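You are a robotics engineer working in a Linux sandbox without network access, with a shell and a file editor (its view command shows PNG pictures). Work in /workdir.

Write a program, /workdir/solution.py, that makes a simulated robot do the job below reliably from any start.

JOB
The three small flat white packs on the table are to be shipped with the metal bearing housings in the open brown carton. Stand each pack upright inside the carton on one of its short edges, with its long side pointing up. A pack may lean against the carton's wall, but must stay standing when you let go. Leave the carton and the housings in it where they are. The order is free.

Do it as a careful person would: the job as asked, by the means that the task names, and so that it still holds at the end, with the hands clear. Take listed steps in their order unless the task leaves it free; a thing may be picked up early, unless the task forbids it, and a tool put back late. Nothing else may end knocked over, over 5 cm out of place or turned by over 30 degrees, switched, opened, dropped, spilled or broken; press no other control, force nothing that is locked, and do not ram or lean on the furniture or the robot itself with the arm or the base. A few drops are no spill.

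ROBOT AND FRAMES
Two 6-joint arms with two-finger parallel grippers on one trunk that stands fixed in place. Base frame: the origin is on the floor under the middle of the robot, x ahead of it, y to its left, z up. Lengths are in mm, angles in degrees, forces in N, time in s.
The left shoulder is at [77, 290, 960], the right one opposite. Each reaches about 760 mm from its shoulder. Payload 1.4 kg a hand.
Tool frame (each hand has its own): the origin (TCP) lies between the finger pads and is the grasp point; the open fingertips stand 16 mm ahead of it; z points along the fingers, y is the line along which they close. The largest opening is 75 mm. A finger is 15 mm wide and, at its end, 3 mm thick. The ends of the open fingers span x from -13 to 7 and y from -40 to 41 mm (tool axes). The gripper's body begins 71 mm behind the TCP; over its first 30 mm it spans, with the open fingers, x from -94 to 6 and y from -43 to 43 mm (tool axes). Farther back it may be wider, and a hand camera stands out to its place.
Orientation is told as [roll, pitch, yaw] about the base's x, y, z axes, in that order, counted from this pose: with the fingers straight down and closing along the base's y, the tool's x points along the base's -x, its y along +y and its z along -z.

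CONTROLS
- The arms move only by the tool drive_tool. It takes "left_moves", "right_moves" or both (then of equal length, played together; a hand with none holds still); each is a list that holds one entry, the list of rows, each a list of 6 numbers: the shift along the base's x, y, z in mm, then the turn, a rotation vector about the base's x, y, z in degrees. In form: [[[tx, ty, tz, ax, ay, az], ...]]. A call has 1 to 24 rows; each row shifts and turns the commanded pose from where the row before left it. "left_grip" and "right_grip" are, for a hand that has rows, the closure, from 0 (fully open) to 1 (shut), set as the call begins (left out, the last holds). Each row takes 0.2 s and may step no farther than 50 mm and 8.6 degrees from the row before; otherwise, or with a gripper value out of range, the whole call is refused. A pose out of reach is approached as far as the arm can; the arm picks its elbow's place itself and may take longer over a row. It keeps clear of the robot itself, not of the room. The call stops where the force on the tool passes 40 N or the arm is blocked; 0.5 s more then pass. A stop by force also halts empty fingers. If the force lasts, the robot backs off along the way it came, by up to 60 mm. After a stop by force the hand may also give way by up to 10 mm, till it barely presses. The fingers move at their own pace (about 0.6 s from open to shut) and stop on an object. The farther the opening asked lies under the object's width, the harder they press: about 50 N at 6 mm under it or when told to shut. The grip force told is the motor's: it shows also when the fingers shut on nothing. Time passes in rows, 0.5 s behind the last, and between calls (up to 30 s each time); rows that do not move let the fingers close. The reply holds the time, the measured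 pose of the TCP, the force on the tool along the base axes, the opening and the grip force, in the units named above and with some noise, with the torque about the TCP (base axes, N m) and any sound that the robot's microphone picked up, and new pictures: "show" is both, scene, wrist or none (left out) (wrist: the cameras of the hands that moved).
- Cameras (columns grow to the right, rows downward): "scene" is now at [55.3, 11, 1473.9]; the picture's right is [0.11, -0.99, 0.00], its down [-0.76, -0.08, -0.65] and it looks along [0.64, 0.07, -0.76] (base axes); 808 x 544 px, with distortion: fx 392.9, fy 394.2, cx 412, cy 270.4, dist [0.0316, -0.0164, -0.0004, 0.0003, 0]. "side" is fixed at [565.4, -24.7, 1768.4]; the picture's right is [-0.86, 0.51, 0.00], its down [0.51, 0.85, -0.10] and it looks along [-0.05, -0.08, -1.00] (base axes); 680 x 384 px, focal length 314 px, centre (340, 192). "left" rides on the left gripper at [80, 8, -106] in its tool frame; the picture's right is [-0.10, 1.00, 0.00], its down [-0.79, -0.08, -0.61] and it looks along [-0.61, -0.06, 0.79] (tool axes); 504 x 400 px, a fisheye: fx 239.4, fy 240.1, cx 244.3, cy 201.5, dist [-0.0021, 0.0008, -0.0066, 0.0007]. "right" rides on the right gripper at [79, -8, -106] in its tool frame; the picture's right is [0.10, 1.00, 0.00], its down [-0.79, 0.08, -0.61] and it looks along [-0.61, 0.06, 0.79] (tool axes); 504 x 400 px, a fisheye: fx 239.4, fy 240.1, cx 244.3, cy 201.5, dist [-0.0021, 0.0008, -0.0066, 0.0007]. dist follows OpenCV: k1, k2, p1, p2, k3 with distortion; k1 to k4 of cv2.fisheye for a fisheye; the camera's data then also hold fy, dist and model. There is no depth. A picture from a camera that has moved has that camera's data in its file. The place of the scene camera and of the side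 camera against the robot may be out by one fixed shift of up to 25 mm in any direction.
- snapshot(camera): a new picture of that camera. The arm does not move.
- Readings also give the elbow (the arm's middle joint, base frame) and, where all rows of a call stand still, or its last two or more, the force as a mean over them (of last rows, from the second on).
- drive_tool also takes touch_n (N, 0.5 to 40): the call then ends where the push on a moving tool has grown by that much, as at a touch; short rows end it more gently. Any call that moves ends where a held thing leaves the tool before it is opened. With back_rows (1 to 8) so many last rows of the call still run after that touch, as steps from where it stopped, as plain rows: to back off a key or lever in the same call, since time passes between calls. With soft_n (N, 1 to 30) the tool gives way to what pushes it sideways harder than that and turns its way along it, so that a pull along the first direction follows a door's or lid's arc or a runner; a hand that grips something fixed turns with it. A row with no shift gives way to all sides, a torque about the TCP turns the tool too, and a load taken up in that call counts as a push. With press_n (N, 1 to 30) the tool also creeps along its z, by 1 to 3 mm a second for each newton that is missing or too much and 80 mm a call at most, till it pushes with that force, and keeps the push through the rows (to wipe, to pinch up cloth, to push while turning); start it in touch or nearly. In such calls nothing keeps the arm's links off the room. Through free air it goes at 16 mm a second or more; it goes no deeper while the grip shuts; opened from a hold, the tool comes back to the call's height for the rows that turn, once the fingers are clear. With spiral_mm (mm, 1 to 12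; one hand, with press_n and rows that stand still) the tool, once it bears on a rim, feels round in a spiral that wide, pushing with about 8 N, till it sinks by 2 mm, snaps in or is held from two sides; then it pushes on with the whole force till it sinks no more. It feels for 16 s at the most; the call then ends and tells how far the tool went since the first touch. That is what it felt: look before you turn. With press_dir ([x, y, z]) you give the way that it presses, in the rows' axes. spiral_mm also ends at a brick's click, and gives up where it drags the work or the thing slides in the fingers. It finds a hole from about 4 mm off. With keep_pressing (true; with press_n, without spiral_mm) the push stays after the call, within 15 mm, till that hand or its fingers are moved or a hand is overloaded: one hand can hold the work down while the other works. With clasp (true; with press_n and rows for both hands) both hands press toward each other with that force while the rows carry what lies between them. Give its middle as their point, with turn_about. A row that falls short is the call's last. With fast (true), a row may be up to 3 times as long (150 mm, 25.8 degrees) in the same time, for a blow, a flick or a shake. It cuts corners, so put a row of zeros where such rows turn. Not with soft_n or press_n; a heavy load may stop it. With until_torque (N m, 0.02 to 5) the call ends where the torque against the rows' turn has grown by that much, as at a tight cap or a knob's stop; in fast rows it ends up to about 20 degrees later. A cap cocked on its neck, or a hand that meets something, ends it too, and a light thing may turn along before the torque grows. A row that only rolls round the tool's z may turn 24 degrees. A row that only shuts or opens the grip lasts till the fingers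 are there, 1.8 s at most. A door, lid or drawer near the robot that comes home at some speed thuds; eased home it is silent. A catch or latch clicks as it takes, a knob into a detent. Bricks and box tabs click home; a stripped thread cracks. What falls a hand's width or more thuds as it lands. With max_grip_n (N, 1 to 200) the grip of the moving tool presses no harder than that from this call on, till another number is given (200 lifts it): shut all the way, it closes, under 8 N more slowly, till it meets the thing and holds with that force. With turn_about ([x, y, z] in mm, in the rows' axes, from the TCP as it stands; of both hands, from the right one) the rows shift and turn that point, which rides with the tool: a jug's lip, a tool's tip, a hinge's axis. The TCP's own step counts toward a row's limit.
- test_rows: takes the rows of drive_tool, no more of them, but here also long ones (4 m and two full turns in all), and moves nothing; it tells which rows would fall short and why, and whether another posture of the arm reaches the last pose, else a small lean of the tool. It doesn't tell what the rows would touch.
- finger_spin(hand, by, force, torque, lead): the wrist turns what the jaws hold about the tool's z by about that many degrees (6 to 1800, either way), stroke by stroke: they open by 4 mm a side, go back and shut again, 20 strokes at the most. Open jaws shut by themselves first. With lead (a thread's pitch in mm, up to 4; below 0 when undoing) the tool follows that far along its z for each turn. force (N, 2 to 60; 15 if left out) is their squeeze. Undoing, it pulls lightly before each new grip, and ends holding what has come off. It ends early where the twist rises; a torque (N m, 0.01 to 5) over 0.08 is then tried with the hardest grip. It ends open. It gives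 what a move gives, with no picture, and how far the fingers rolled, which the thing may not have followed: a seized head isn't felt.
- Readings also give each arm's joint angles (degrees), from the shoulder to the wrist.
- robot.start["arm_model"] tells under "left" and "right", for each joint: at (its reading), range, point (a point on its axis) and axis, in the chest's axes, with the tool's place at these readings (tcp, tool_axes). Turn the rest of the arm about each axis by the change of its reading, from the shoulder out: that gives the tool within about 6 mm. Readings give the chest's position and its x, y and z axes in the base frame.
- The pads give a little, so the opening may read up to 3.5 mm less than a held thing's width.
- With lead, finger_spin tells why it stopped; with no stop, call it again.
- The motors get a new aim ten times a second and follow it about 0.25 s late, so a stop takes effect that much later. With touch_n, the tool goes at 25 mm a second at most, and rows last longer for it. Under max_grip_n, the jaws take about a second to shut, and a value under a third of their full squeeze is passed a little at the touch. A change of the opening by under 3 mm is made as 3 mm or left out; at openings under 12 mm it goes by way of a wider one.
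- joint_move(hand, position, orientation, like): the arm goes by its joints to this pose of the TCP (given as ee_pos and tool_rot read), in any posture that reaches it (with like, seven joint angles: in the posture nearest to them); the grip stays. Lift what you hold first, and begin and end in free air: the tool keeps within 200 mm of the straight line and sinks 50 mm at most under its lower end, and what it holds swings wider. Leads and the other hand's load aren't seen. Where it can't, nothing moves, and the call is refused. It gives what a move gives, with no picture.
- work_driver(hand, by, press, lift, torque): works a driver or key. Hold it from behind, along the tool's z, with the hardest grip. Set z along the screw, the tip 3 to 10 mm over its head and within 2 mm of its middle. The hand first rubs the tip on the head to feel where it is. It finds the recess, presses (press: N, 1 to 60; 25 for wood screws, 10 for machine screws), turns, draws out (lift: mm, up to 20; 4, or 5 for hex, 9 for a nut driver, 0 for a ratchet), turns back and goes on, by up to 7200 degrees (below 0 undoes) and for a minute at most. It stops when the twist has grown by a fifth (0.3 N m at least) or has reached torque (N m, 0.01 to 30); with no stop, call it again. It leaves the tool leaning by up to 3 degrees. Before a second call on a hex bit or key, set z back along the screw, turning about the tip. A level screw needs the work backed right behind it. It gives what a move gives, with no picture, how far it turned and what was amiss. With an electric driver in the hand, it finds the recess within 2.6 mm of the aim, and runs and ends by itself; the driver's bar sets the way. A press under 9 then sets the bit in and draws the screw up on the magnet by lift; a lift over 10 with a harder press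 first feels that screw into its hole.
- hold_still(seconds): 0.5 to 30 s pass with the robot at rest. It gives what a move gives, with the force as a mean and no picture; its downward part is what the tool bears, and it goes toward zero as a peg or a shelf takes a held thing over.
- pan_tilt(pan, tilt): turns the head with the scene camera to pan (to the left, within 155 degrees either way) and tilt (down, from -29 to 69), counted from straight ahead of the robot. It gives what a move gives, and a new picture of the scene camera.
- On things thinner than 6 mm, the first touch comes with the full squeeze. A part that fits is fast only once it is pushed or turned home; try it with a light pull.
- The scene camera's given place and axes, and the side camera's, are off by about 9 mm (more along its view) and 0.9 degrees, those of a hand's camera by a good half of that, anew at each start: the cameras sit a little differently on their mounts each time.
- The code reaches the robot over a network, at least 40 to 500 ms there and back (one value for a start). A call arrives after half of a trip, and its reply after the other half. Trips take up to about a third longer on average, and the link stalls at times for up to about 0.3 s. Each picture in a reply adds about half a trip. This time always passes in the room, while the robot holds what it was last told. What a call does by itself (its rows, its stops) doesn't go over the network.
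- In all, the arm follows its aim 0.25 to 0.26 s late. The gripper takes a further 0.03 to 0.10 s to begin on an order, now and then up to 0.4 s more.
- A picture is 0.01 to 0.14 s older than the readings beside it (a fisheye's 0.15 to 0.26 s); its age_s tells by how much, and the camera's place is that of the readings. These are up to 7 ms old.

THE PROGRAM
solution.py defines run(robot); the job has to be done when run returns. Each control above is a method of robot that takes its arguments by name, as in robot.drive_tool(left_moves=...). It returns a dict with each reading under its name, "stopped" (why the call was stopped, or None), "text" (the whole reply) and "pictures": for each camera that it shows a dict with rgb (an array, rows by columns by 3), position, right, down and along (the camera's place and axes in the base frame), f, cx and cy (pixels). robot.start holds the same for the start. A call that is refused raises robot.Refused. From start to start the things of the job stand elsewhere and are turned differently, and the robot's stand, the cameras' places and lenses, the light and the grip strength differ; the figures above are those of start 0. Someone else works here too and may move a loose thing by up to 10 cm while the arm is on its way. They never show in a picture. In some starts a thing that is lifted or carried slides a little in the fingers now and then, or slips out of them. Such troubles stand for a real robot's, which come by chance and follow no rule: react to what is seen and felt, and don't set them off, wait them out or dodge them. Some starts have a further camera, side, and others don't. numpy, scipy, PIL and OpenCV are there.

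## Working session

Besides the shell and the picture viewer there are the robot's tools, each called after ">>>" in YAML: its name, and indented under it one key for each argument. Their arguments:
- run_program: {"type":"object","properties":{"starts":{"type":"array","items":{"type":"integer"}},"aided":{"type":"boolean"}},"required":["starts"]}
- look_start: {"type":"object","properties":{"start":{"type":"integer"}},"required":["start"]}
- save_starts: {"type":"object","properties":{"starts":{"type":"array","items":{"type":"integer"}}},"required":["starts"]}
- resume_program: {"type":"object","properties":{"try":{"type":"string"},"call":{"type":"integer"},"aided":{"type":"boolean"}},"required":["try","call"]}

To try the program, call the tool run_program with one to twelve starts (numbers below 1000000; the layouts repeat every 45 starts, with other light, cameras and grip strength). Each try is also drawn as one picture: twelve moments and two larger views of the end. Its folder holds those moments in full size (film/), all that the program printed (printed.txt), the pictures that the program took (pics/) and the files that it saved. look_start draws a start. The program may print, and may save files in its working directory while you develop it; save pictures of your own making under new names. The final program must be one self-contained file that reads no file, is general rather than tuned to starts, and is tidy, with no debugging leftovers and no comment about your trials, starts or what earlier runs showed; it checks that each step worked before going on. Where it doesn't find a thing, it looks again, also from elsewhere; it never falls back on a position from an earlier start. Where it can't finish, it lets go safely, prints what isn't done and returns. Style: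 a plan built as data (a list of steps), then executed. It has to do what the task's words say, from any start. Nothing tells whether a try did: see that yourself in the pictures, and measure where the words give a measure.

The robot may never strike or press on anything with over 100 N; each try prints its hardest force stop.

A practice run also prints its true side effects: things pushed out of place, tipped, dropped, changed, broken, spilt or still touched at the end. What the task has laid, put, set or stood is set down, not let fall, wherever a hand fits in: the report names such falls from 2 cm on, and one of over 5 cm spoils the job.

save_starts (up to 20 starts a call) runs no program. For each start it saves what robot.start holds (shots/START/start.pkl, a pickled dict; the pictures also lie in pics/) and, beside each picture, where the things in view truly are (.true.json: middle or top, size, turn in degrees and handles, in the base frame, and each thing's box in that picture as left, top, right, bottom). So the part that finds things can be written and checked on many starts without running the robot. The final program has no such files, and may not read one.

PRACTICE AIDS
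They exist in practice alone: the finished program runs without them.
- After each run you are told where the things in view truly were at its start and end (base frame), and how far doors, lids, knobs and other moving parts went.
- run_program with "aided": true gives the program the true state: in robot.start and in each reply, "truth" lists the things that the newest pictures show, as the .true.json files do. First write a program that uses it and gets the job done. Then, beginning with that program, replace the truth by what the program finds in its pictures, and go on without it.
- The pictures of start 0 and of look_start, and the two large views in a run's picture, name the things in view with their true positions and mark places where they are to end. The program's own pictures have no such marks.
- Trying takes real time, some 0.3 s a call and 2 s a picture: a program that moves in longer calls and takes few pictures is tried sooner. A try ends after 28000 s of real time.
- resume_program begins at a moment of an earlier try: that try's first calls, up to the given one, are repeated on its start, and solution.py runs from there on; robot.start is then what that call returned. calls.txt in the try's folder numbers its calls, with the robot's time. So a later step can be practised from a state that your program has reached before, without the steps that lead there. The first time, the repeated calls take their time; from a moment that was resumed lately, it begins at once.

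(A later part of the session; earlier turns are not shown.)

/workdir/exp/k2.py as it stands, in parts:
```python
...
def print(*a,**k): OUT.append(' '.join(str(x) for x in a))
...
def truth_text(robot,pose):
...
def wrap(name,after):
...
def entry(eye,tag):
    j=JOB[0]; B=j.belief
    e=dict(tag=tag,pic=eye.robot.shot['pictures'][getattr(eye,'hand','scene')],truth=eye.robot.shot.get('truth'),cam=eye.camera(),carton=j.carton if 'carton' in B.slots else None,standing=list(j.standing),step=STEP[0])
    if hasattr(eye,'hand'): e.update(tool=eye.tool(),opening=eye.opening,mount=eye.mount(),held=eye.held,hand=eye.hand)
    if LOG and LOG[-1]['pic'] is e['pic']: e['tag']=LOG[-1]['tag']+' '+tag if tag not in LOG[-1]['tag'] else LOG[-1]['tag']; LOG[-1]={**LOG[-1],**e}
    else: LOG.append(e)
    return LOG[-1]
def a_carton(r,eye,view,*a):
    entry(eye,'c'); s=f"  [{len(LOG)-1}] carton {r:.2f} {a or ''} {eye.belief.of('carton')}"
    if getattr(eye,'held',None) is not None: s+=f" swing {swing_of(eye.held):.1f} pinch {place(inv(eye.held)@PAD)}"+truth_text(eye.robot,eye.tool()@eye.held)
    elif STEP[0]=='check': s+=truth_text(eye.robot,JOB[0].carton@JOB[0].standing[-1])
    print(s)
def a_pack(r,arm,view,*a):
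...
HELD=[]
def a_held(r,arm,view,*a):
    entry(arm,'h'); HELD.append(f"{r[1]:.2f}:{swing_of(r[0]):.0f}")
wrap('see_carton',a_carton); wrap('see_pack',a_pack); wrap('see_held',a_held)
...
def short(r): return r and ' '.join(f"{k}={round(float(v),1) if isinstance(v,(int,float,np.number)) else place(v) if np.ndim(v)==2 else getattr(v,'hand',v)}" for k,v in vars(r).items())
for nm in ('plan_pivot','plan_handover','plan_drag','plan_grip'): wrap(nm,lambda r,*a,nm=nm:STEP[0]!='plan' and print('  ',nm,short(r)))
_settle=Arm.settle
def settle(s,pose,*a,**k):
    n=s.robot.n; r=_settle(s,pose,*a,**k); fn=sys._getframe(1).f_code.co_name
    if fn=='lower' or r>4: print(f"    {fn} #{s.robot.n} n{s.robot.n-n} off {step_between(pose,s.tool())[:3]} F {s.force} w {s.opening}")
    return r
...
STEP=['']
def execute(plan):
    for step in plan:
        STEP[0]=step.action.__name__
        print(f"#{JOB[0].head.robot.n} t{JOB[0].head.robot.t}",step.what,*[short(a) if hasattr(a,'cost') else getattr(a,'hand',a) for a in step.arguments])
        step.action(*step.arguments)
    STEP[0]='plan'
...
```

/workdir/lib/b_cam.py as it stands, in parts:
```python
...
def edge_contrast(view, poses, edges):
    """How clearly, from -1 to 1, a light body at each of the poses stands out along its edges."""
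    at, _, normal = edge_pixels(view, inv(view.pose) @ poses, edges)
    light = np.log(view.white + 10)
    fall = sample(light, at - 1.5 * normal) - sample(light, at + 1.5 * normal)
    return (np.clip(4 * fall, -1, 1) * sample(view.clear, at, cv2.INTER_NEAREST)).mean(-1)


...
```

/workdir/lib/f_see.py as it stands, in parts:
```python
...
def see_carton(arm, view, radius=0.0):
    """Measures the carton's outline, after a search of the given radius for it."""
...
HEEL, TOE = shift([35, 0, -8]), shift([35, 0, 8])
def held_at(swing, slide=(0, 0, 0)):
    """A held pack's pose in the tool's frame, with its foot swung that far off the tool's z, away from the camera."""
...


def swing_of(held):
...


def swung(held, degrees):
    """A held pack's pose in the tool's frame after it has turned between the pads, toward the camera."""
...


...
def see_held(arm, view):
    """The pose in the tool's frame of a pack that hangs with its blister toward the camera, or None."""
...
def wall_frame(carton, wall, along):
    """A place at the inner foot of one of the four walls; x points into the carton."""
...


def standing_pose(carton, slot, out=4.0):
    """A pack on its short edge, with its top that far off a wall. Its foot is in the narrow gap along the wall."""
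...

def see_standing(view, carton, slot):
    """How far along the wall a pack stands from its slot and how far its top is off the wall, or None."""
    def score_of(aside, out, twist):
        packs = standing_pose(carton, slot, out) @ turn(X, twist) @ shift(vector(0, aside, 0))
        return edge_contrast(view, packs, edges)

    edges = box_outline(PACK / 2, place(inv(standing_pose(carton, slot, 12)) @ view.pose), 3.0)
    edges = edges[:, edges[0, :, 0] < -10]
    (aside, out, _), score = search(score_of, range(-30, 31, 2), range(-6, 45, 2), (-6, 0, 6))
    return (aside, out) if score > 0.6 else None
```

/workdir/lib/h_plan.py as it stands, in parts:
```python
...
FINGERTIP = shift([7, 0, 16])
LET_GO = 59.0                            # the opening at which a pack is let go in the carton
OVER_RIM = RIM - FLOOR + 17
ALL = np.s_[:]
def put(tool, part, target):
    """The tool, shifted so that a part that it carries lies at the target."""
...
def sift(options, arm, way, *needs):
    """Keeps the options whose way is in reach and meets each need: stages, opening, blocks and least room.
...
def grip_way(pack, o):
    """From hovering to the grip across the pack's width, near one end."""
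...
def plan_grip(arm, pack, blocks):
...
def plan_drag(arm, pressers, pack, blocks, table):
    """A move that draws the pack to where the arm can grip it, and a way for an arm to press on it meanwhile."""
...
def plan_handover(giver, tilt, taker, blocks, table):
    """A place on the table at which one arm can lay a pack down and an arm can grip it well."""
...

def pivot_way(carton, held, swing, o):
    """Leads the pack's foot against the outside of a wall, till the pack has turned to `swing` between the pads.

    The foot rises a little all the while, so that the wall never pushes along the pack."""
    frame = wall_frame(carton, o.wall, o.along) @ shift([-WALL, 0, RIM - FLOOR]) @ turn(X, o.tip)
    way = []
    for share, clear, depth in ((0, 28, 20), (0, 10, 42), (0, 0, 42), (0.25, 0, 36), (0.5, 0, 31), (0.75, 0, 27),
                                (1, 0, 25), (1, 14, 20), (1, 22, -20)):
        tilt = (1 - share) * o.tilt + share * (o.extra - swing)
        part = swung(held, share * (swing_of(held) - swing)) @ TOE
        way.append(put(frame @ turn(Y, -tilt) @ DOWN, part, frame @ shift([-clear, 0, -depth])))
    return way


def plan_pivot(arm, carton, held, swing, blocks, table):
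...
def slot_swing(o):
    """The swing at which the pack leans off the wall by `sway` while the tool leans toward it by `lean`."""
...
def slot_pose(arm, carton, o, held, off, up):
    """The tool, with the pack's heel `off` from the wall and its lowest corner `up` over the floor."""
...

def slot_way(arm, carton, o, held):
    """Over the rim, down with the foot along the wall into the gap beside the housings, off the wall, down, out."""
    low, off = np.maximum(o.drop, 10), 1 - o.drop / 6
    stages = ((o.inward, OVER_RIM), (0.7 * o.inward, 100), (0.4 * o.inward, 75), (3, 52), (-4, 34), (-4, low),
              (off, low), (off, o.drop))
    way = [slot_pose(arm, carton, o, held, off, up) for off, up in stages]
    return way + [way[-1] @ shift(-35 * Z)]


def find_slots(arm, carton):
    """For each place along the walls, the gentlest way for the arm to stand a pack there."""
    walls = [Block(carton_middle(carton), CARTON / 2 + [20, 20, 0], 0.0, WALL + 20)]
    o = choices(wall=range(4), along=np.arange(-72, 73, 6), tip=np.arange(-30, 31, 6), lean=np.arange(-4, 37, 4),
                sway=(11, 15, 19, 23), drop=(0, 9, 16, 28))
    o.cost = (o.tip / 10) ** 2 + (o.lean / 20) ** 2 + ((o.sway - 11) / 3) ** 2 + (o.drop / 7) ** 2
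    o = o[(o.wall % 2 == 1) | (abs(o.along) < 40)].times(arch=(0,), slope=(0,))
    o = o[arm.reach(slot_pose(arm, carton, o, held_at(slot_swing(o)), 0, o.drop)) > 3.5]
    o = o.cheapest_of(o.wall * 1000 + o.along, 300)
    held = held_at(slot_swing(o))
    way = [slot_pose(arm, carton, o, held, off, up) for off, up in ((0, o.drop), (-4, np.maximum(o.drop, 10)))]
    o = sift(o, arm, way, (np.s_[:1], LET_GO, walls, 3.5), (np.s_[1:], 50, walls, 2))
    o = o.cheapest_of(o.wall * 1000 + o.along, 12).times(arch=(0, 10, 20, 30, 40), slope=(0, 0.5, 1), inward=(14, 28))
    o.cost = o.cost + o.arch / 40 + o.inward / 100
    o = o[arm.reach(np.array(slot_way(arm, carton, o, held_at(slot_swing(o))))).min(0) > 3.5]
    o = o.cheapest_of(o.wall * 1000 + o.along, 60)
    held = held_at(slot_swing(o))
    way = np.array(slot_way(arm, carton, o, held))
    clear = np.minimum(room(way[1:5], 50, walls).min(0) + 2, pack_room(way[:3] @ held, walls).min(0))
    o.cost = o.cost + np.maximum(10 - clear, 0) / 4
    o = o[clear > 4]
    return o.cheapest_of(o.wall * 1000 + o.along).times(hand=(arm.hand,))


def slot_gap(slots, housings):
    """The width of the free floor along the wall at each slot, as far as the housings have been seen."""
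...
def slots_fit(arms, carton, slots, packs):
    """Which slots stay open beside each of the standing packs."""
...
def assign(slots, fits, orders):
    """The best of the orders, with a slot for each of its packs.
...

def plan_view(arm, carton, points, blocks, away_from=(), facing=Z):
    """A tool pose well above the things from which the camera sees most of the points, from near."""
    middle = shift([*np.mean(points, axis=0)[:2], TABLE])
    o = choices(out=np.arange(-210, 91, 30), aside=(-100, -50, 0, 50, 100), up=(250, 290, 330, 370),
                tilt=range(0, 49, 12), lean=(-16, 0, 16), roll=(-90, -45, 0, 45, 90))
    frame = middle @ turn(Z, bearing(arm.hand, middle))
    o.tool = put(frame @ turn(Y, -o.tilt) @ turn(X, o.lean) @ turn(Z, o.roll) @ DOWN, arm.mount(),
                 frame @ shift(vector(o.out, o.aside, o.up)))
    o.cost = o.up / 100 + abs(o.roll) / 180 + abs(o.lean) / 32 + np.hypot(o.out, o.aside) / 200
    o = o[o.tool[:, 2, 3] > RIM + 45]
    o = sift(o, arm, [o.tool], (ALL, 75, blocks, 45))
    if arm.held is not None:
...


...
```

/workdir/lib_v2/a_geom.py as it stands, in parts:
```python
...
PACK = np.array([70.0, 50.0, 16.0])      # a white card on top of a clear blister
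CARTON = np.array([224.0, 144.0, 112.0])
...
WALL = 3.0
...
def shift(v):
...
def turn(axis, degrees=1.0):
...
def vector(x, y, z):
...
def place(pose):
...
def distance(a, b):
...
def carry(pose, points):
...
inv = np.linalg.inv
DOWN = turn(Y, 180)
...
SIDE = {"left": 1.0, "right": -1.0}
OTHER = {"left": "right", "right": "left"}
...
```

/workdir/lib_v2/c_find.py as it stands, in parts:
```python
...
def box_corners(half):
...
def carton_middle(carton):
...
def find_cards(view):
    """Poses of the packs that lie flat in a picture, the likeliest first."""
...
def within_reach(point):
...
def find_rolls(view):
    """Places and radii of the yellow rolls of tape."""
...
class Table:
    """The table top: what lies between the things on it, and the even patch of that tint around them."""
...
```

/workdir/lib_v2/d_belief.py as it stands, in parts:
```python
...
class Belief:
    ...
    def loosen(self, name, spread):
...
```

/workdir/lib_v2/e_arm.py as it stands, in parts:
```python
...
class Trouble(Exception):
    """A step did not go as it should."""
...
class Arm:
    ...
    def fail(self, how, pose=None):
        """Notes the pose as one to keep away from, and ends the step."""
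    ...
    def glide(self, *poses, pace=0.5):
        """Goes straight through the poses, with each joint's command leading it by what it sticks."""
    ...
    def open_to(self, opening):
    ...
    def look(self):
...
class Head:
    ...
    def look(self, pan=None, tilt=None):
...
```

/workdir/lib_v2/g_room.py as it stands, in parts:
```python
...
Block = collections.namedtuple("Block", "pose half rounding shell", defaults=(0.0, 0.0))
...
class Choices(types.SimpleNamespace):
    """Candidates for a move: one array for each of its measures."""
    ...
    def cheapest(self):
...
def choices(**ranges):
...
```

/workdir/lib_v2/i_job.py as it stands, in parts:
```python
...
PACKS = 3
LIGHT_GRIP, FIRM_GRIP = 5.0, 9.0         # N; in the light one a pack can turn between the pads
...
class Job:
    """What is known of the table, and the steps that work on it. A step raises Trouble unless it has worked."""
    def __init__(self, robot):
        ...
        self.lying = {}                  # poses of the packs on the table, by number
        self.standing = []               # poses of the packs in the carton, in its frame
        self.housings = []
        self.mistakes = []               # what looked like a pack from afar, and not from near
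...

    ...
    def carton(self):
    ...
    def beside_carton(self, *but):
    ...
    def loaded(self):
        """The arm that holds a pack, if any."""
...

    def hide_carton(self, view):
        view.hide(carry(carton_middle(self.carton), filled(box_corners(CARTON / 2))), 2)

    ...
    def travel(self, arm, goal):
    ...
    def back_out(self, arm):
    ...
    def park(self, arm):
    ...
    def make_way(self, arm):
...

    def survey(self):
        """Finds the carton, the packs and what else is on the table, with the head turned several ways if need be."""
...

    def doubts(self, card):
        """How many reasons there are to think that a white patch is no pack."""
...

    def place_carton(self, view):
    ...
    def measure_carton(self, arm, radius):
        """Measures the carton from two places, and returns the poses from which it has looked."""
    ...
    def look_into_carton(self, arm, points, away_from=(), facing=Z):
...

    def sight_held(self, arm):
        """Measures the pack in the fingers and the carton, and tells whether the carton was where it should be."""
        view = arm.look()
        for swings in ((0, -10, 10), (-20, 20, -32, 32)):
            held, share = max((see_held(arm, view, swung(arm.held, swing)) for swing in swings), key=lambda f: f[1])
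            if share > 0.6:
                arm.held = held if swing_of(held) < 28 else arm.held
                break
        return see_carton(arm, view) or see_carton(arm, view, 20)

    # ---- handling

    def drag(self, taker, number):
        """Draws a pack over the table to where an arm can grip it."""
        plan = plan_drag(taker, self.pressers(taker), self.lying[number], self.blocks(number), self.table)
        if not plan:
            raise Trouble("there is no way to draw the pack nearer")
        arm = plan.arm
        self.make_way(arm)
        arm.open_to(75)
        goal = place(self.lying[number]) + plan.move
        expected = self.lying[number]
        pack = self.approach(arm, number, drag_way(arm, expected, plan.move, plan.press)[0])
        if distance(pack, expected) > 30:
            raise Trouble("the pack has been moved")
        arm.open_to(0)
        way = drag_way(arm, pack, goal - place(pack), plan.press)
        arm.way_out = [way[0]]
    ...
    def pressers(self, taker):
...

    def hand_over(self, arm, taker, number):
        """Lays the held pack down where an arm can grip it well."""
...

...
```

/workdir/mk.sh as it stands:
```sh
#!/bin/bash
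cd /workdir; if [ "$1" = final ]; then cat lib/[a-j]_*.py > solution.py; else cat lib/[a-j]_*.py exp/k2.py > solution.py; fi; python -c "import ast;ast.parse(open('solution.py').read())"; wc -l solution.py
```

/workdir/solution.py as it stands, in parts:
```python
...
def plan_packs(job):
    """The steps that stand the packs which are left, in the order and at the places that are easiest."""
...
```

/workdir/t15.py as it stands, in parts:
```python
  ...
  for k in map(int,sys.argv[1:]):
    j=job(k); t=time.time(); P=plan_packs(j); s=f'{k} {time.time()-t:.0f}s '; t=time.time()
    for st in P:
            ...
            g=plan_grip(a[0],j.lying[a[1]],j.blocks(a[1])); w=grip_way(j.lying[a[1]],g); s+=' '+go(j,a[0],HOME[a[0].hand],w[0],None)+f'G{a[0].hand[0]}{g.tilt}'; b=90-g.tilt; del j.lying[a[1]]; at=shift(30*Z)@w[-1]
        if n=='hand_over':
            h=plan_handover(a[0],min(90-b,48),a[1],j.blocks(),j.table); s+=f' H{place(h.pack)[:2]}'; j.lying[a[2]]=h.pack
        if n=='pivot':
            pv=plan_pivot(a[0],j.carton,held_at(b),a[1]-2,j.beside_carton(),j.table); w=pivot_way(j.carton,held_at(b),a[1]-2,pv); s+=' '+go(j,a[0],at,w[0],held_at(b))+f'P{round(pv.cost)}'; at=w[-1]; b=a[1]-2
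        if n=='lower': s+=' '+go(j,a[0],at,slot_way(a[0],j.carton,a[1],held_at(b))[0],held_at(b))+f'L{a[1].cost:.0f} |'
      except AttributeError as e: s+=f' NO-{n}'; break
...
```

```bash
cd /workdir && cat > ed.py <<'EOF'
def sub(path,*pairs):
    s=open(path).read()
    for a,b in pairs:
        assert s.count(a)==1,(path,a,s.count(a))
        s=s.replace(a,b)
    open(path,'w').write(s)
def between(path,a,b,new):
    s=open(path).read(); i=s.index(a); k=len(s) if b is None else s.index(b,i)
    open(path,'w').write(s[:i]+new+s[k:])
EOF
python - <<'EOF'
from ed import *
sub('lib/b_cam.py',('np.clip(4 * fall, -1, 1)','np.tanh(4 * fall)'))
sub('lib/f_see.py',('range(-30, 31, 2), range(-6, 45, 2), (-6, 0, 6))\n    return (aside, out) if score > 0.6','range(-26, 27, 2), range(-6, 45, 2), (-6, 0, 6))\n    return (aside, out) if score > 0.8'))
between('lib/h_plan.py','def slot_way','def find_slots','''def slot_way(arm, carton, o, held):
    """Over the rim, down with the foot along the wall into the gap beside the housings, on toward the wall
    so that the pack comes upright between the pads, a little off the wall, down to the floor, and out."""
    low, off = np.maximum(o.drop, 10), -4 - o.drop / 8
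    stages = ((o.inward, OVER_RIM), (0.7 * o.inward, 100), (0.4 * o.inward, 75), (3, 52), (-5, 34), (-7.5, low),
              (off, low), (off, o.drop))
    way = [slot_pose(arm, carton, o, held, off, up) for off, up in stages]
    return way + [way[-1] @ shift(-35 * Z)]


def walls_of(carton):
    return [Block(carton_middle(carton), CARTON / 2 + [20, 20, 0], 0.0, WALL + 20)]


''')
sub('lib/h_plan.py',
('''    walls = [Block(carton_middle(carton), CARTON / 2 + [20, 20, 0], 0.0, WALL + 20)]
''','''    walls = walls_of(carton)
'''),
('sway=(11, 15, 19, 23)','sway=(11, 15, 19, 23, 27)'),
('slot_pose(arm, carton, o, held_at(slot_swing(o)), 0, o.drop)','slot_pose(arm, carton, o, held_at(slot_swing(o)), -5, o.drop)'),
('''    way = [slot_pose(arm, carton, o, held, off, up) for off, up in ((0, o.drop), (-4, np.maximum(o.drop, 10)))]
    o = sift(o, arm, way, (np.s_[:1], LET_GO, walls, 3.5), (np.s_[1:], 50, walls, 2))
''','''    way = [slot_pose(arm, carton, o, held, off, up) for off, up in ((-4, o.drop), (-7.5, np.maximum(o.drop, 10)))]
    o = sift(o, arm, way, (np.s_[:1], LET_GO, walls, 3), (np.s_[1:], 50, walls, 0.5))
'''),
('''def plan_view(''','''def push_way(carton, slot, o):
    """Leads the shut fingers' tips down behind a pack that leans inward, toward the wall, and out again."""
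    frame, behind = wall_frame(carton, slot.wall, slot.along), slot.out + PACK[2] + 14
    tool = frame @ turn(X, o.tip) @ turn(Y, -o.lean) @ DOWN
    return [put(tool, FINGERTIP, frame @ shift([off, 0, up])) for off, up in
            ((behind, OVER_RIM + 15), (behind, 85), (behind, 54), (behind - 12, 56), (PACK[2] + 6, 60), (34, 85))]


def plan_push(arm, carton, slot):
    o = choices(tip=np.arange(-36, 37, 6), lean=np.arange(-8, 37, 4))
    o.cost = (o.tip / 20) ** 2 + (o.lean / 20) ** 2
    return sift(o, arm, push_way(carton, slot, o), (ALL, 0, walls_of(carton), 2)).cheapest()


def plan_view('''),
('''def pivot_way(''','''def lay_way(held, pack, tilt):
    """From hovering to laying a held pack at a pose. One that hangs steeply is turned flat about its heel."""
    rest = swing_of(held) + tilt - 90
    tool = pack @ inv(swung(held, rest))
    way = [put(tool, swung(held, share * rest) @ HEEL, pack @ HEEL) for share in (0, 0.33, 0.67, 1)]
    return [shift(35 * Z) @ way[0]] + way


def pivot_way('''))
between('lib/i_job.py','    def survey(self):','    def doubts','''    def missing(self):
        """How many packs are neither standing, nor held, nor surely seen on the table."""
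        known = [slot for slot in self.standing if slot.found] + [p for p in self.lying.values() if not self.doubts(p)]
        return PACKS - len(known) - bool(self.loaded())

    def note_packs(self, view):
        """Adds the packs that a picture shows on the table, and keeps the likeliest."""
        self.hide_carton(view)
        cards, wanted = list(self.lying.values()), self.missing() + sum(not self.doubts(p) for p in self.lying.values())
        for card in find_cards(view):
            if within_reach(place(card)) and all(distance(card, other) > 45 for other in cards):
                cards.append(card)
        self.lying = dict(enumerate(sorted(cards, key=self.doubts)[:wanted]))

    def survey(self):
        """Finds the carton, the packs and what else is on the table, with the head turned several ways if need be."""
        for arm in self.arms.values():
            self.park(arm)
        if self.loaded():
            self.belief.loosen("carton", [30, 30, 8])
            self.measure_carton(self.loaded(), 110)
            return
        self.lying, view = {}, None
        for gaze in ((), (0, 55), (-25, 52), (25, 52), (0, 42)):
            picture = self.head.look(*gaze)
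            if self.place_carton(picture):
                view = picture
                self.note_packs(view)
                if not self.missing():
                    break
        if view is None:
            raise Trouble("the carton is not to be seen")
        self.rolls = find_rolls(view)
        things = np.vstack([carry(self.carton, box_corners(CARTON / 2))] + [place(p) for p in self.lying.values()])
        self.table = self.table or Table(view, things)

    def search_table(self):
        """Looks around the carton with the hands' cameras for packs that the head has not seen."""
        for x, y in ((130, 90), (130, -90), (-60, 220), (-60, -220)):
            if not self.missing() or self.loaded():
                return
            points = place(self.carton) + vector(*np.mgrid[x - 60:x + 61:30, y - 90:y + 91:30].reshape(2, -1), PACK[2])
            arm = self.arms["left" if points[:, 1].mean() > 0 else "right"]
            self.make_way(arm)
            arm.open_to(75)
            self.travel(arm, plan_view(arm, self.carton, points, self.blocks()))
            self.note_packs(arm.look())

''')
between('lib/i_job.py','    def sight_held','    # ---- handling','''    def sight_held(self, arm):
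        """Measures the carton and, if it hangs in view, the pack in the fingers."""
        view = arm.look()
        if swing_of(arm.held) < 20:
            held = see_held(arm, view)
            if held is None:
                raise Trouble("the pack does not hang in the fingers as it should")
            arm.held = held
        if not (see_carton(arm, view) or see_carton(arm, view, 20)):
            arm.fail("does not see the carton where it was")

    def sight_standing(self, arm, slot):
        """Measures a pack in the carton, from up to three places."""
        arm.open_to(75)
        arm.look()
        tried, slot.found = [], False
        while len(tried) < 3:
            pack = standing_pose(self.carton, slot)
            view = self.look_into_carton(arm, carry(pack, box_corners(PACK / 2 + 5)[:4]), tried, pack[:3, 2])
            seen = see_standing(view, self.carton, slot)
            if seen:
                slot.along, slot.out, slot.found = slot.along + seen[0], seen[1], True
                return
            tried.append(arm.tool())
        raise Trouble("no pack is seen standing where it was put")

''')
between('lib/i_job.py','    def hand_over',None,'''    def lay_down(self, arm, taker, number):
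        """Lays the held pack on the table where an arm can grip it well."""
        tilt = min(90 - swing_of(arm.held), 48)
        plan = plan_handover(arm, tilt, taker, self.blocks(), self.table)
        if not plan:
            raise Trouble("there is no place to lay the pack down")
        way = lay_way(arm.held, plan.pack, tilt)
        self.travel(arm, way[0])
        arm.way_out, arm.squeeze = way[:1], LIGHT_GRIP
        arm.glide(*way[1:], pace=0.25)
        if arm.settle(way[-1], 2) > 10:
            arm.fail("cannot get the pack down to the table")
        arm.open_to(75)
        self.lying[number] = plan.pack
        arm.way_out = grip_way(plan.pack, types.SimpleNamespace(end=0, lean=0, tilt=tilt))[2::-1]
        self.back_out(arm)

    def pivot(self, arm, swing):
        """Turns the held pack between the pads, against the carton's outside, till it hangs as the slot needs."""
        aim = swing - 4
        for _ in range(3):
            if swing_of(arm.held) < swing + 3:
                return
            plan = plan_pivot(arm, self.carton, arm.held, aim, self.beside_carton(), self.table)
            if not plan:
                raise Trouble("there is no place to turn the pack upright")
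            self.travel(arm, pivot_way(self.carton, arm.held, aim, plan)[-1])
            self.sight_held(arm)
            way = pivot_way(self.carton, arm.held, aim, plan)
            self.travel(arm, way[0])
            arm.way_out, arm.squeeze = way[-2:], LIGHT_GRIP
            for poses in (way[1:3], way[3:5], way[5:7]):
                arm.glide(*poses, pace=0.4)
                arm.settle(poses[-1], 3)
            arm.held, arm.squeeze = swung(arm.held, swing_of(arm.held) - aim), FIRM_GRIP
            self.back_out(arm)
            self.sight_held(arm)
        arm.fail("cannot turn the pack between its pads")

    def lower(self, arm, slot):
        """Lets the pack down along the wall into the gap beside the housings, and lets go once it is down."""
        self.travel(arm, slot_way(arm, self.carton, slot, arm.held)[0])
        self.sight_held(arm)
        if swing_of(arm.held) > slot_swing(slot) + 5:
            raise Trouble("the pack has turned in the fingers")
        way = slot_way(arm, self.carton, slot, arm.held)
        arm.way_out = way[2::-1]
        arm.glide(*way[1:4], pace=0.4)
        if arm.settle(way[3], 2) > 7:
            arm.fail("is held up on its way into the carton")
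        see_carton(arm, arm.look())
        arm.held = swung(arm.held, swing_of(arm.held) - slot_swing(slot))
        way = slot_way(arm, self.carton, slot, arm.held)
        arm.way_out = way[3::-1]
        for pose, tries, leeway in zip(way[4:8], (2, 2, 2, 1), (6, 6, 6, 10)):
            arm.glide(pose, pace=0.2)
            arm.settle(pose, 1.5, tries)
            if place(arm.tool())[2] - place(pose)[2] > leeway:
                arm.fail("cannot get the pack down to the carton's floor")
        arm.open_to(LET_GO)
        slot.out, slot.found, slot.checked = 4.0, True, False
        self.standing.append(slot)
        arm.way_out = [way[8], way[1], way[0]]
        self.back_out(arm)

    def push_upright(self, arm, slot):
        """Pushes the top of a pack that leans inward back toward the wall."""
        plan = plan_push(arm, self.carton, slot)
        if not plan:
            raise Trouble("there is no way to push the pack upright")
        self.travel(arm, push_way(self.carton, slot, plan)[0])
        see_carton(arm, arm.look())
        arm.open_to(0)
        way = push_way(self.carton, slot, plan)
        arm.way_out = [way[5], way[0]]
        for pose in way[1:5]:
            arm.glide(pose, pace=0.25)
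            arm.settle(pose, 2, 2)
        self.back_out(arm)

    def check(self, slot):
        """Makes sure that a pack stands upright in its slot."""
        arm, slot.checked = self.arms[slot.hand], False
        self.make_way(arm)
        self.sight_standing(arm, slot)
        for _ in range(2):
            if slot.out > UPRIGHT:
                self.push_upright(arm, slot)
                self.sight_standing(arm, slot)
        if slot.out > UPRIGHT:
            raise Trouble("the pack does not stay upright")
        slot.checked = True

    def confirm_slot(self, slot):
        if not slots_fit(self.arms, self.carton, choices(**{name: [value] for name, value in vars(slot).items()
                                                             if name != "cost"}), self.standing_poses()).all():
            raise Trouble("a pack stands too near the place that was meant for the next one")

    def standing_poses(self):
        return [standing_pose(self.carton, slot, slot.out) for slot in self.standing]
''')
sub('lib/i_job.py',('''        self.standing = []               # poses of the packs in the carton, in its frame
''','''        self.standing = []               # the slots in which packs have been stood
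'''),('''HOME = ''','''UPRIGHT = 13.0                           # the farthest that an upright pack's top is off the wall
HOME = '''))
EOF
cat > lib/j_run.py <<'EOF'


# ----------------------------------------------------------------------------- the plan

Step = collections.namedtuple("Step", "what action arguments")
HANDOVER, NO_WAY = 22.0, 100.0           # costs
IN_HAND = PACKS                          # the number of a pack that is held while the plan is made
ROUNDS = 14


def grip_step(job, arm, number):
    return Step(f"grip the pack with the {arm.hand} hand", job.grip, (arm, number))


def handover_steps(job, giver, taker, number):
    return [Step(f"lay the pack down for the {taker.hand} hand", job.lay_down, (giver, taker, number)),
            grip_step(job, taker, number)]


def check_step(job, slot):
    return Step("check that the pack stands", job.check, (slot,))


def routes(job, number, gone):
    """For each hand, what it costs to get a pack well into it once the packs `gone` are away, and the steps."""
    if number == IN_HAND:
        arm = job.loaded()
        found = {hand: (HANDOVER, handover_steps(job, arm, taker, number)) for hand, taker in job.arms.items()}
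        if swing_of(arm.held) < 0 or plan_pivot(arm, job.carton, arm.held, -20, job.beside_carton(), job.table):
            found[arm.hand] = (0.0, [])
        return found
    found, pack, blocks = {}, job.lying[number], job.blocks(number, *gone)
    for hand, arm in job.arms.items():
        grip = plan_grip(arm, pack, blocks)
        found[hand] = (grip.cost if grip else NO_WAY, [grip_step(job, arm, number)])
        drag = found[hand][0] > 9 and plan_drag(arm, job.pressers(arm), pack, blocks, job.table)
        if drag and drag.cost < found[hand][0]:
            found[hand] = (drag.cost, [Step("draw the pack nearer", job.drag, (arm, number))] + found[hand][1])
    for hand, other in OTHER.items():
        cost, steps = found[other]
        if cost + HANDOVER < found[hand][0]:
            found[hand] = (cost + HANDOVER, steps + handover_steps(job, job.arms[other], job.arms[hand], number))
    return found


def open_slots(job):
    """The places at which either hand can still stand a pack; tight ones cost more."""
    left, right = (vars(find_slots(arm, job.carton)) for arm in job.arms.values())
    slots = Choices(**{name: np.concatenate([left[name], right[name]]) for name in left})
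    slots.cost = slots.cost + (20 - slot_gap(slots, job.housings)) ** 2 + 2 * (slots.wall % 2 == 0)
    return slots[slots_fit(job.arms, job.carton, slots, job.standing_poses()).all(0)]


def plan_looking(job):
    return [Step("survey the table", job.survey, ()),
            *(Step(f"orient the {hand} arm", job.orient, (arm,)) for hand, arm in job.arms.items() if not arm.oriented),
            Step("look for hidden packs", job.search_table, ())]


def plan_packing(job):
    """The steps that stand the packs which are left, in the order and at the places that are easiest."""
    first = (IN_HAND,) if job.loaded() else ()
    if not first and not job.lying:
        return [check_step(job, slot) for slot in job.standing]
    route = functools.cache(lambda number, gone: routes(job, number, gone))
    orders = {order: [route(number, frozenset(order[:n])) for n, number in enumerate(order)]
              for order in (first + rest for rest in itertools.permutations(job.lying))}
    slots = open_slots(job)
    order, slots = assign(slots, slots_fit(job.arms, job.carton, slots, standing_pose(job.carton, slots)),
                          {order: [[way[hand][0] for hand in SIDE] for way in ways] for order, ways in orders.items()})
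    if not order:
        raise Trouble("there is no place left in the carton that a hand can reach")
    plan = []
    for way, slot in zip(orders[order], slots):
        arm = job.arms[slot.hand]
        plan += [Step("confirm that the next place is free", job.confirm_slot, (slot,)), *way[slot.hand][1],
                 Step("turn the pack upright", job.pivot, (arm, slot_swing(slot))),
                 Step("stand the pack in the carton", job.lower, (arm, slot)), check_step(job, slot)]
    return plan + [check_step(job, slot) for slot in job.standing + slots[:-1]]


def plan_closing(job):
    """Lays down a pack that is still held, and takes both hands clear."""
    arm = job.loaded()
    plan = [Step("back out", job.back_out, (arm,)), Step("lay the pack down", job.lay_down, (arm, arm, IN_HAND))]
    return (plan if arm else []) + [Step(f"park the {hand} arm", job.park, (arm,)) for hand, arm in job.arms.items()]


def execute(plan):
    for step in plan:
        print(step.what)
        step.action(*step.arguments)


def attempt(job, *planners):
    """Makes and executes the plans in turn, and tells whether all their steps have worked."""
    try:
        for planner in planners:
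            execute(planner(job))
    except Trouble as trouble:
        print("trouble:", trouble)
        return False
    return True


def run(robot):
    job = Job(robot)
    for _ in range(ROUNDS):
        if attempt(job, plan_looking, plan_packing) and job.upright() >= PACKS:
            break
    for _ in range(3):
        if attempt(job, plan_closing):
            break
    if job.upright() < PACKS:
        print(f"not done: {PACKS - job.upright()} of the {PACKS} packs could not be seen standing upright in the carton")
EOF
python - <<'EOF'
from ed import *
sub('lib/i_job.py',('''    def hide_carton(''','''    def upright(self):
        return sum(slot.checked for slot in self.standing)

    def hide_carton('''))
sub('exp/k2.py',
("standing=list(j.standing)","standing=[inv(j.carton)@p for p in j.standing_poses()]"),
("    elif STEP[0]=='check': s+=truth_text(eye.robot,JOB[0].carton@JOB[0].standing[-1])\n",""),
('''    entry(arm,'h'); HELD.append(f"{r[1]:.2f}:{swing_of(r[0]):.0f}")''','''    entry(arm,'h'); HELD.append(f"{SC[0]:.2f}")
SC=[0]
wrap('search',lambda r,*a:SC.__setitem__(0,r[1]))
wrap('see_standing',lambda r,view,carton,slot:print(f"  standing {SC[0]:.2f}",np.array(r or 0),truth_text(JOB[0].head.robot,standing_pose(carton,slot))))'''),
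("('plan_pivot','plan_handover','plan_drag','plan_grip')","('plan_pivot','plan_handover','plan_drag','plan_push')"),
("    if fn=='lower' or r>4:","    if fn in ('lower','push_upright') or r>6:"),
("        print(f\"#{JOB","        if STEP[0] not in ('confirm_slot','park','search_table'): print(f\"#{JOB"),
)
sub('t15.py',("P=plan_packs(j)","P=plan_packing(j)"),("n=='hand_over'","n=='lay_down'"),("a[1]-2,j.beside","a[1]-4,j.beside"),("held_at(b),a[1]-2,pv)","held_at(b),a[1]-4,pv)"),
("f'L{a[1].cost:.0f} |'","f'L{a[1].cost:.0f}'+(f's{a[1].sway}' if a[1].sway>11 else '')+(f'd{a[1].drop}' if a[1].drop else '')+(f't{a[1].tip}' if abs(a[1].tip)>12 else '')+' |'"))
EOF
./mk.sh; python t28.py 'runs/019*' | cut -c1-120; (python t15.py $(seq 0 2 44) > v/p0.txt 2>&1 &  python t15.py $(seq 1 2 44) > v/p1.txt 2>&1; wait); sort -n v/p0.txt v/p1.txt
```

```text
1810 solution.py
start17:24 true aside 2 out 28 tilt 115 est [ 0.7 27.3  2. ] 1.00 other 0.35 other 0.58
start17:35 true aside -1 out 1 tilt 90 est [-0.7  3.3 -2. ] 1.00 other 0.70 other 0.56
start17:43 true aside 0 out 3 tilt 90 est [ 0.   2.7 -2. ] 1.00 other 0.98 other 0.65
start2:18 true aside -9 out 0 tilt 90 est [-8.7  0.7  0. ] 1.00 other 0.41 other 0.57
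start2:26 true aside 6 out 4 tilt 90 est [7.3 3.3 0. ] 0.99 other 0.14 other 0.00
start2:49 true aside -5 out 2 tilt 90 est [-6.   3.3  0. ] 1.00 other 0.47 other 0.94
start24:20 true aside -16 out -0 tilt 90 est [-16.7   1.3  -4. ] 1.00 other 0.28 other 0.15
start24:28 true aside -2 out 3 tilt 90 est [-2.   4.7  0. ] 1.00 other 0.39 other 0.68
start24:42 true aside -10 out 18 tilt 105 est [-11.3  18.7   0. ] 1.00 other 1.00 other 0.57
start9:25 true aside 1 out 0 tilt 90 est [2.  4.7 0. ] 0.99 other 0.44 other 0.54
start9:36 true aside -4 out 3 tilt 90 est [-5.3  4.  -2. ] 0.99 other 0.80 other 0.66
start9:44 true aside -7 out 1 tilt 90 est [-7.3  1.3 -4. ] 1.00 other 0.29 other 0.24
0 2s  Gr44 ..P3 ..L18s19d9t24 | Dl170 Gl44 .P6 .L16d16t30 | Dl170 .Gr44 ..P3 ..L13s15t-30 | 1s
1 3s  Gl36 .P3 .L3 | Dl95 Gl44 .P1 .L1 | Dr200 Gr40 .P1 ..L1 | 1s
2 2s  Gr44 .P1 ..L1 | ..Gr44 ..P1 ..L0 | Dl80 Gl44 ..P1 ..L1 | 1s
3 3s  Gl32 .P4 ..L1 | Dr65 Gr44 .P2 .L3 | Dl110 Gl44 ..P1 ..L1 | 1s
4 3s  .Gl40 ..P5 ..L2 | Gl28 ..P10 .L0 | Dl80 ..Gl40 ..P5 .L0 | 2s
5 2s  Gr44 .P4 .L3 | .Gl44 ..P5 ..L1 | Gl32 ..P8 .L0 | 2s
6 1s  Gl44 ..P3 ..L29d28t24 | Gl44 ..P3 ..L29d28t24 | Dl65 Gl44 .P3 ..L29d28t24 | 1s
7 2s  Gl44 ..P2 ..L9t-30 | Dl80 Gl44 ..P2 ..L4t-18 | Dr110 .Gl44 ..P2 ..L4t18 | 1s
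8 3s  Gl44 .P4 .L1 | .Gr40 ..P1 ..L1 | Dr95 Gr44 .P1 ..L1 | 1s
9 2s  Gr44 ..P5 .L2 | Gl44 ..P3 ..L1 | Gl44 .P3 .L3 | 2s
10 2s  Gr44 ..P0 ..L2 | Gl44 .P3 ..L10t-18 | Dr140 .Gr44 ..P0 ..L2 | 1s
11 2s  Gl44 .P3 .L6s15t18 | Dr80 Gr44 ..P1 ..L1 | Dl230 Gl36 .P4 .L6t-18 | 1s
12 2s  .Gr44 ..P4 ..L1 | Gl40 .P3 .L1 | Gr44 P4 ..L1 | 1s
13 2s  Gr40 .P5 ..L37s19d28t-24 | Gl28 .P10 .L12s15d9t24 | Dl65 Gl44 ..P3 ..L12s15d9t24 | 1s
14 2s  Gl36 .P6 ..L1 | Gr32 ..P8 .L1 | Dl80 Gl44 ..P4 ..L1 | 2s
15 2s  Gl44 ..P1 .L3 | .Gl28 ..P5 .L1 | Gl20 NO-pivot 1s
16 2s  Dr20 Gr36 ..P3 .L4t18 | Dl200 Gl44 H[490.  30.] Gr44 ..P2 ..L9t-30 | Dl215 Gl44 H[490.  30.] Gr44 ..P2 ..L4t-18 | 1s
17 3s  Gr44 ..P1 ..L0 | Gl44 .P2 ..L0 | .Gr28 ..P6 .L0 | 1s
18 2s  Gr44 ..P4 ..L1 | .Gr40 ..P4 .L1 | Gl44 ..P1 .L4 | 2s
19 3s  Gr44 ..P1 ..L1 | Gl44 ..P4 ..L1 | Dl35 Gl44 ..P4 ..L1 | 2s
20 2s  Gr44 ..P1 .L6t-18 | Gl36 .P6 ..L6t-24 | Dl170 .Gr44 ..P1 .L4 | 1s
21 2s  ..Gl48 ..P1 ..L4t18 | Gl32 ..P4 .L3 | Dl140 Gl44 ..P1 ..L1 | 1s
22 3s  Gl44 ..P1 .L2 | Gl28 .P6 .L0 | NO-grip 1s
23 2s  .Gr0 NO-pivot 0s
24 3s  Gr44 .P1 ..L1 | Gl44 ..P1 .L1 | Gl36 .P2 ..L1 | 1s
25 2s  Gr44 ..P0 ..L1 | Gl44 ..P1 ..L1 | .Gr44 ..P0 .L1 | 1s
26 3s  Gr44 ..P2 .L2 | Gl32 .P4 .L4t18 | Dl185 Gl32 ..P4 ..L1 | 1s
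27 2s  Gr44 .P5 ..L1 | Gl44 P3 ..L6t-18 | Gl44 ..P3 .L6s15d9 | 2s
28 2s  Gr44 ..P5 .L0 | Gl44 ..P1 .L0 | Gl44 .P1 ..L2 | 2s
29 2s  Gl44 ..P0 .L0 | .Gl28 ..P5 ..L1 | Gl28 ..P5 .L0 | 1s
30 2s  Gl44 ..P4 .L12t-30 | Gr44 ..P3 ..L17s15d9t24 | Dl230 Gl36 .P6 ..L10t30 | 1s
31 2s  Gr48 ..P2 .L9t30 | Dl125 .Gr48 ..P1 .L21d28t18 | Dl215 Gl44 H[ 460. -120.] Gr44 ..P3 .L6t-24 | 1s
32 3s  Gr44 ..P1 ..L1 | Gl28 ..P9 .L1 | NO-grip 1s
33 2s  Gr44 ..P5 .L1 | Gl32 ..P8 .L1 | NO-grip 2s
34 3s  .Gl44 ..P0 .L1 | Gl44 ..P0 .L1 | Gl40 ..P0 .L1 | 1s
35 2s  Gr44 ..P1 .L2 | Gl36 .P6 ..L8s15t24 | Dr230 .Gr44 .P1 .L4 | 1s
36 2s  Gr44 ..P4 ..L1 | Gl44 .P3 ..L6t-18 | .Gr44 .P4 .L1 | 2s
37 2s  Gr44 ..P1 .L2 | Gl44 ..P1 ..L2 | Gl44 ..P1 .L1 | 1s
38 2s  Gl44 ..P6 .L6t-18 | Gr16 NO-pivot 1s
39 2s  Gl28 ..P5 ..L1 | Gr44 .P3 ..L9s15t24 | NO-grip 1s
40 2s  Gr44 ..P3 .L8s15t24 | .Gr44 ..P3 .L5s15 | Dl170 .Gr44 ..P3 .L8s15t-18 | 1s
41 3s  Gl44 .P3 ..L1 | Gr44 .P1 .L1 | Dl50 Gl44 ..P3 .L0 | 1s
42 2s  Gr44 ..P5 .L4 | Gl44 .P1 .L2 | Gl44 .P1 .L1 | 1s
43 3s  Gr44 .P1 .L1 | Gl44 .P2 .L0 | Gl20 NO-pivot 1s
44 3s  Gl44 .P2 .L2 | Gr40 .P2 .L1 | Dl170 .Gl44 .P2 .L0 | 1s
```

>>> run_program:
  starts: [17,24,7,16]
  aided: true

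```text
start 17: the program ran to its end; ended at 379 s after 228 calls; force stops 0; side effects: none; picture: runs/020_start17/film.png
truly, at the start (base frame, mm): blister pack middle [437.0, -239.0, 758.0], turned 174.0 degrees; housing carton top [358.0, -24.0, 753.0], turned 17.0 degrees; blister pack middle [479.0, 175.0, 758.0], turned -16.0 degrees; blister pack middle [375.0, 136.0, 758.0], turned 23.0 degrees; bearing in the bearing housing middle [347.0, 1.0, 776.0], slid to 0.0 (shut 0.0, open 7.0); bearing in the bearing housing middle [289.0, -16.0, 776.0], slid to 0.0 (shut 0.0, open 7.0); open carton middle [358.0, -24.0, 806.0], turned 17.0 degrees; bearing in the bearing housing middle [410.0, 24.0, 776.0], slid to 0.0 (shut 0.0, open 7.0); bearing housing middle [347.0, 1.0, 763.0], turned 17.0 degrees; bearing housing middle [289.0, -16.0, 763.0], turned 17.0 degrees; bearing housing middle [410.0, 24.0, 763.0], turned 16.0 degrees; roll of hazard tape middle [273.0, 325.0, 774.0], turned -90.0 degrees; bearing in the bearing housing middle [369.0, -49.0, 776.0], slid to 0.0 (shut 0.0, open 7.0); bearing in the bearing housing middle [299.0, -68.0, 776.0], slid to 0.0 (shut 0.0, open 7.0); bearing housing middle [369.0, -49.0, 763.0], turned 17.0 degrees; bearing in the bearing housing middle [427.0, -33.0, 776.0], slid to 0.0 (shut 0.0, open 7.0)
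truly, at the end (base frame, mm): blister pack middle [327.0, -94.0, 788.0], turned 123.0 degrees; housing carton top [358.0, -24.0, 753.0], turned 17.0 degrees; blister pack middle [284.0, 18.0, 788.0], turned -57.0 degrees; blister pack middle [354.0, 38.0, 788.0], turned -57.0 degrees; roll of hazard tape middle [273.0, 325.0, 774.0], turned -90.0 degrees; bearing in the bearing housing middle [299.0, -68.0, 776.0], slid to 0.0 (shut 0.0, open 7.0); bearing housing middle [299.0, -68.0, 763.0], turned 15.0 degrees
truly, parts that move: bearing in the bearing housing slides from 0 (shut) to 7 (open) mm: 0 at the start, 0 to 0 on the way, 0 at the end; servo press left start button slides from 0 (shut) to 5 (open) mm: -0 at the start, -0 to -0 on the way, -0 at the end
trouble: no pack is seen standing where it was put
done ['[-50. -58.  38.] 90', '[-58.  62.  38.] 90', '[14. 60. 38.] 90']

start 24: the program ran to its end; ended at 351 s after 238 calls; force stops 0; side effects: none; picture: runs/020_start24/film.png
truly, at the start (base frame, mm): blister pack middle [486.0, -212.0, 758.0], turned -93.0 degrees; housing carton top [502.0, -38.0, 753.0], turned -26.0 degrees; blister pack middle [648.0, 214.0, 758.0], turned -40.0 degrees; blister pack middle [466.0, 270.0, 758.0], turned 13.0 degrees; roll of hazard tape middle [472.0, 375.0, 774.0], turned -90.0 degrees; bearing in the bearing housing middle [457.0, 14.0, 776.0], slid to 0.0 (shut 0.0, open 7.0); bearing housing middle [457.0, 14.0, 763.0], turned -26.0 degrees; bearing in the bearing housing middle [429.0, -30.0, 776.0], slid to 0.0 (shut 0.0, open 7.0); bearing housing middle [429.0, -30.0, 763.0], turned -28.0 degrees; bearing in the bearing housing middle [511.0, -12.0, 776.0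], slid to 0.0 (shut 0.0, open 7.0); bearing housing middle [511.0, -12.0, 763.0], turned -26.0 degrees; open carton middle [502.0, -38.0, 806.0], turned -26.0 degrees; bearing in the bearing housing middle [493.0, -64.0, 776.0], slid to 0.0 (shut 0.0, open 7.0); bearing housing middle [493.0, -64.0, 763.0], turned -26.0 degrees; bearing in the bearing housing middle [573.0, -39.0, 776.0], slid to 0.0 (shut 0.0, open 7.0); bearing housing middle [573.0, -39.0, 763.0], turned -27.0 degrees
truly, at the end (base frame, mm): blister pack middle [434.0, -72.0, 788.0], turned 90.0 degrees; housing carton top [502.0, -38.0, 753.0], turned -26.0 degrees; blister pack middle [496.0, 29.0, 788.0], turned -90.0 degrees; blister pack middle [545.0, 9.0, 788.0], turned -90.0 degrees; roll of hazard tape middle [472.0, 375.0, 774.0], turned -90.0 degrees
truly, parts that move: bearing in the bearing housing slides from 0 (shut) to 7 (open) mm: 0 at the start, 0 to 0 on the way, 0 at the end
trouble: no pack is seen standing where it was put
trouble: the left hand is held up on its way into the carton
trouble: the left hand is held up on its way into the carton
done ['[-46. -60.  38.] 90', '[-35.  58.  38.] 90', '[18. 61. 38.] 90']

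start 7: the program ran to its end; ended at 581 s after 347 calls; force stops 0; side effects: none; picture: runs/020_start7/film.png
truly, at the start (base frame, mm): blister pack middle [600.0, -212.0, 758.0], turned -3.0 degrees; housing carton top [623.0, 28.0, 753.0], turned -23.0 degrees; blister pack middle [650.0, 217.0, 758.0], turned 38.0 degrees; blister pack middle [535.0, 241.0, 758.0], turned 37.0 degrees; roll of hazard tape middle [492.0, 375.0, 774.0], turned -90.0 degrees; bearing in the bearing housing middle [575.0, 77.0, 776.0], slid to 0.0 (shut 0.0, open 7.0); bearing in the bearing housing middle [550.0, 31.0, 776.0], slid to 0.0 (shut 0.0, open 7.0); bearing housing middle [575.0, 77.0, 763.0], turned -23.0 degrees; bearing housing middle [550.0, 31.0, 763.0], turned -25.0 degrees; bearing in the bearing housing middle [630.0, 55.0, 776.0], slid to 0.0 (shut 0.0, open 7.0); open carton middle [623.0, 28.0, 806.0], turned -23.0 degrees; bearing housing middle [630.0, 55.0, 763.0], turned -22.0 degrees; bearing in the bearing housing middle [615.0, 2.0, 776.0], slid to 0.0 (shut 0.0, open 7.0); bearing housing middle [615.0, 2.0, 763.0], turned -23.0 degrees; bearing in the bearing housing middle [694.0, 32.0, 776.0], slid to 0.0 (shut 0.0, open 7.0); bearing housing middle [694.0, 32.0, 763.0], turned -24.0 degrees
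truly, at the end (base frame, mm): blister pack middle [634.0, 84.0, 788.0], turned -160.0 degrees; housing carton top [622.0, 28.0, 753.0], turned -23.0 degrees; blister pack middle [697.0, 63.0, 778.0], turned -22.0 degrees; blister pack middle [582.0, -17.0, 788.0], turned -113.0 degrees; roll of hazard tape middle [492.0, 375.0, 774.0], turned -90.0 degrees
truly, parts that move: bearing in the bearing housing slides from 0 (shut) to 7 (open) mm: 0 at the start, 0 to 0 on the way, 0 at the end; servo press left start button slides from 0 (shut) to 5 (open) mm: -0 at the start, -0 to -0 on the way, -0 at the end
trouble: no pack is seen standing where it was put
trouble: the pack slipped out of the fingers
trouble: the left hand is held up on its way into the carton
trouble: the left hand cannot get the pack down to the carton's floor
trouble: the left hand cannot get the pack down to the carton's floor
trouble: no pack is seen standing where it was put
done ['[-11.  56.  38.] 90', '[55. 62. 28.] 90', '[-19. -57.  38.] 90']

start 16: the program ran to its end; ended at 925 s after 554 calls; force stops 0; side effects: none; picture: runs/020_start16/film.png
truly, at the start (base frame, mm): blister pack middle [701.0, -260.0, 758.0], turned 162.0 degrees; housing carton top [638.0, -90.0, 753.0], turned -167.0 degrees; blister pack middle [754.0, 150.0, 758.0], turned -90.0 degrees; blister pack middle [664.0, 243.0, 758.0], turned -83.0 degrees; roll of hazard tape middle [559.0, 325.0, 774.0], turned -90.0 degrees; bearing in the bearing housing middle [570.0, -78.0, 776.0], slid to 0.0 (shut 0.0, open 7.0); bearing housing middle [570.0, -78.0, 763.0], turned -165.0 degrees; bearing in the bearing housing middle [629.0, -64.0, 776.0], slid to 0.0 (shut 0.0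, open 7.0); bearing housing middle [629.0, -64.0, 763.0], turned -166.0 degrees; bearing in the bearing housing middle [583.0, -135.0, 776.0], slid to 0.0 (shut 0.0, open 7.0)
truly, at the end (base frame, mm): blister pack middle [543.0, -124.0, 788.0], turned -111.0 degrees; housing carton top [638.0, -90.0, 753.0], turned -166.0 degrees; blister pack middle [639.0, -151.0, 788.0], turned -111.0 degrees; blister pack middle [664.0, -21.0, 788.0], turned -111.0 degrees; roll of hazard tape middle [559.0, 325.0, 774.0], turned -90.0 degrees
truly, parts that move: bearing in the bearing housing slides from 0 (shut) to 7 (open) mm: 0 at the start, 0 to 0 on the way, 0 at the end; servo press left start button slides from 0 (shut) to 5 (open) mm: -0 at the start, -0 to -0 on the way, -0 at the end
trouble: there is no way to grip the pack
trouble: the right hand does not see the carton where it was
trouble: no pack is seen standing where it was put
trouble: the left hand does not see the pack where it was
trouble: the right hand does not see the pack where it was
trouble: the left hand does not see the pack where it was
trouble: the left hand does not see the pack where it was
trouble: the right hand does not see the carton where it was
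trouble: the right hand does not see the carton where it was
trouble: the right hand cannot get the pack down to the carton's floor
trouble: the right hand does not see the carton where it was
trouble: no pack is seen standing where it was put
trouble: no pack is seen standing where it was put
trouble: no pack is seen standing where it was put
not done: 1 of the 3 packs could not be seen standing upright in the carton
done ['[-100.  -10.   38.] 90', '[-14. -59.  38.] 90', '[42. 61. 38.] 90']
```

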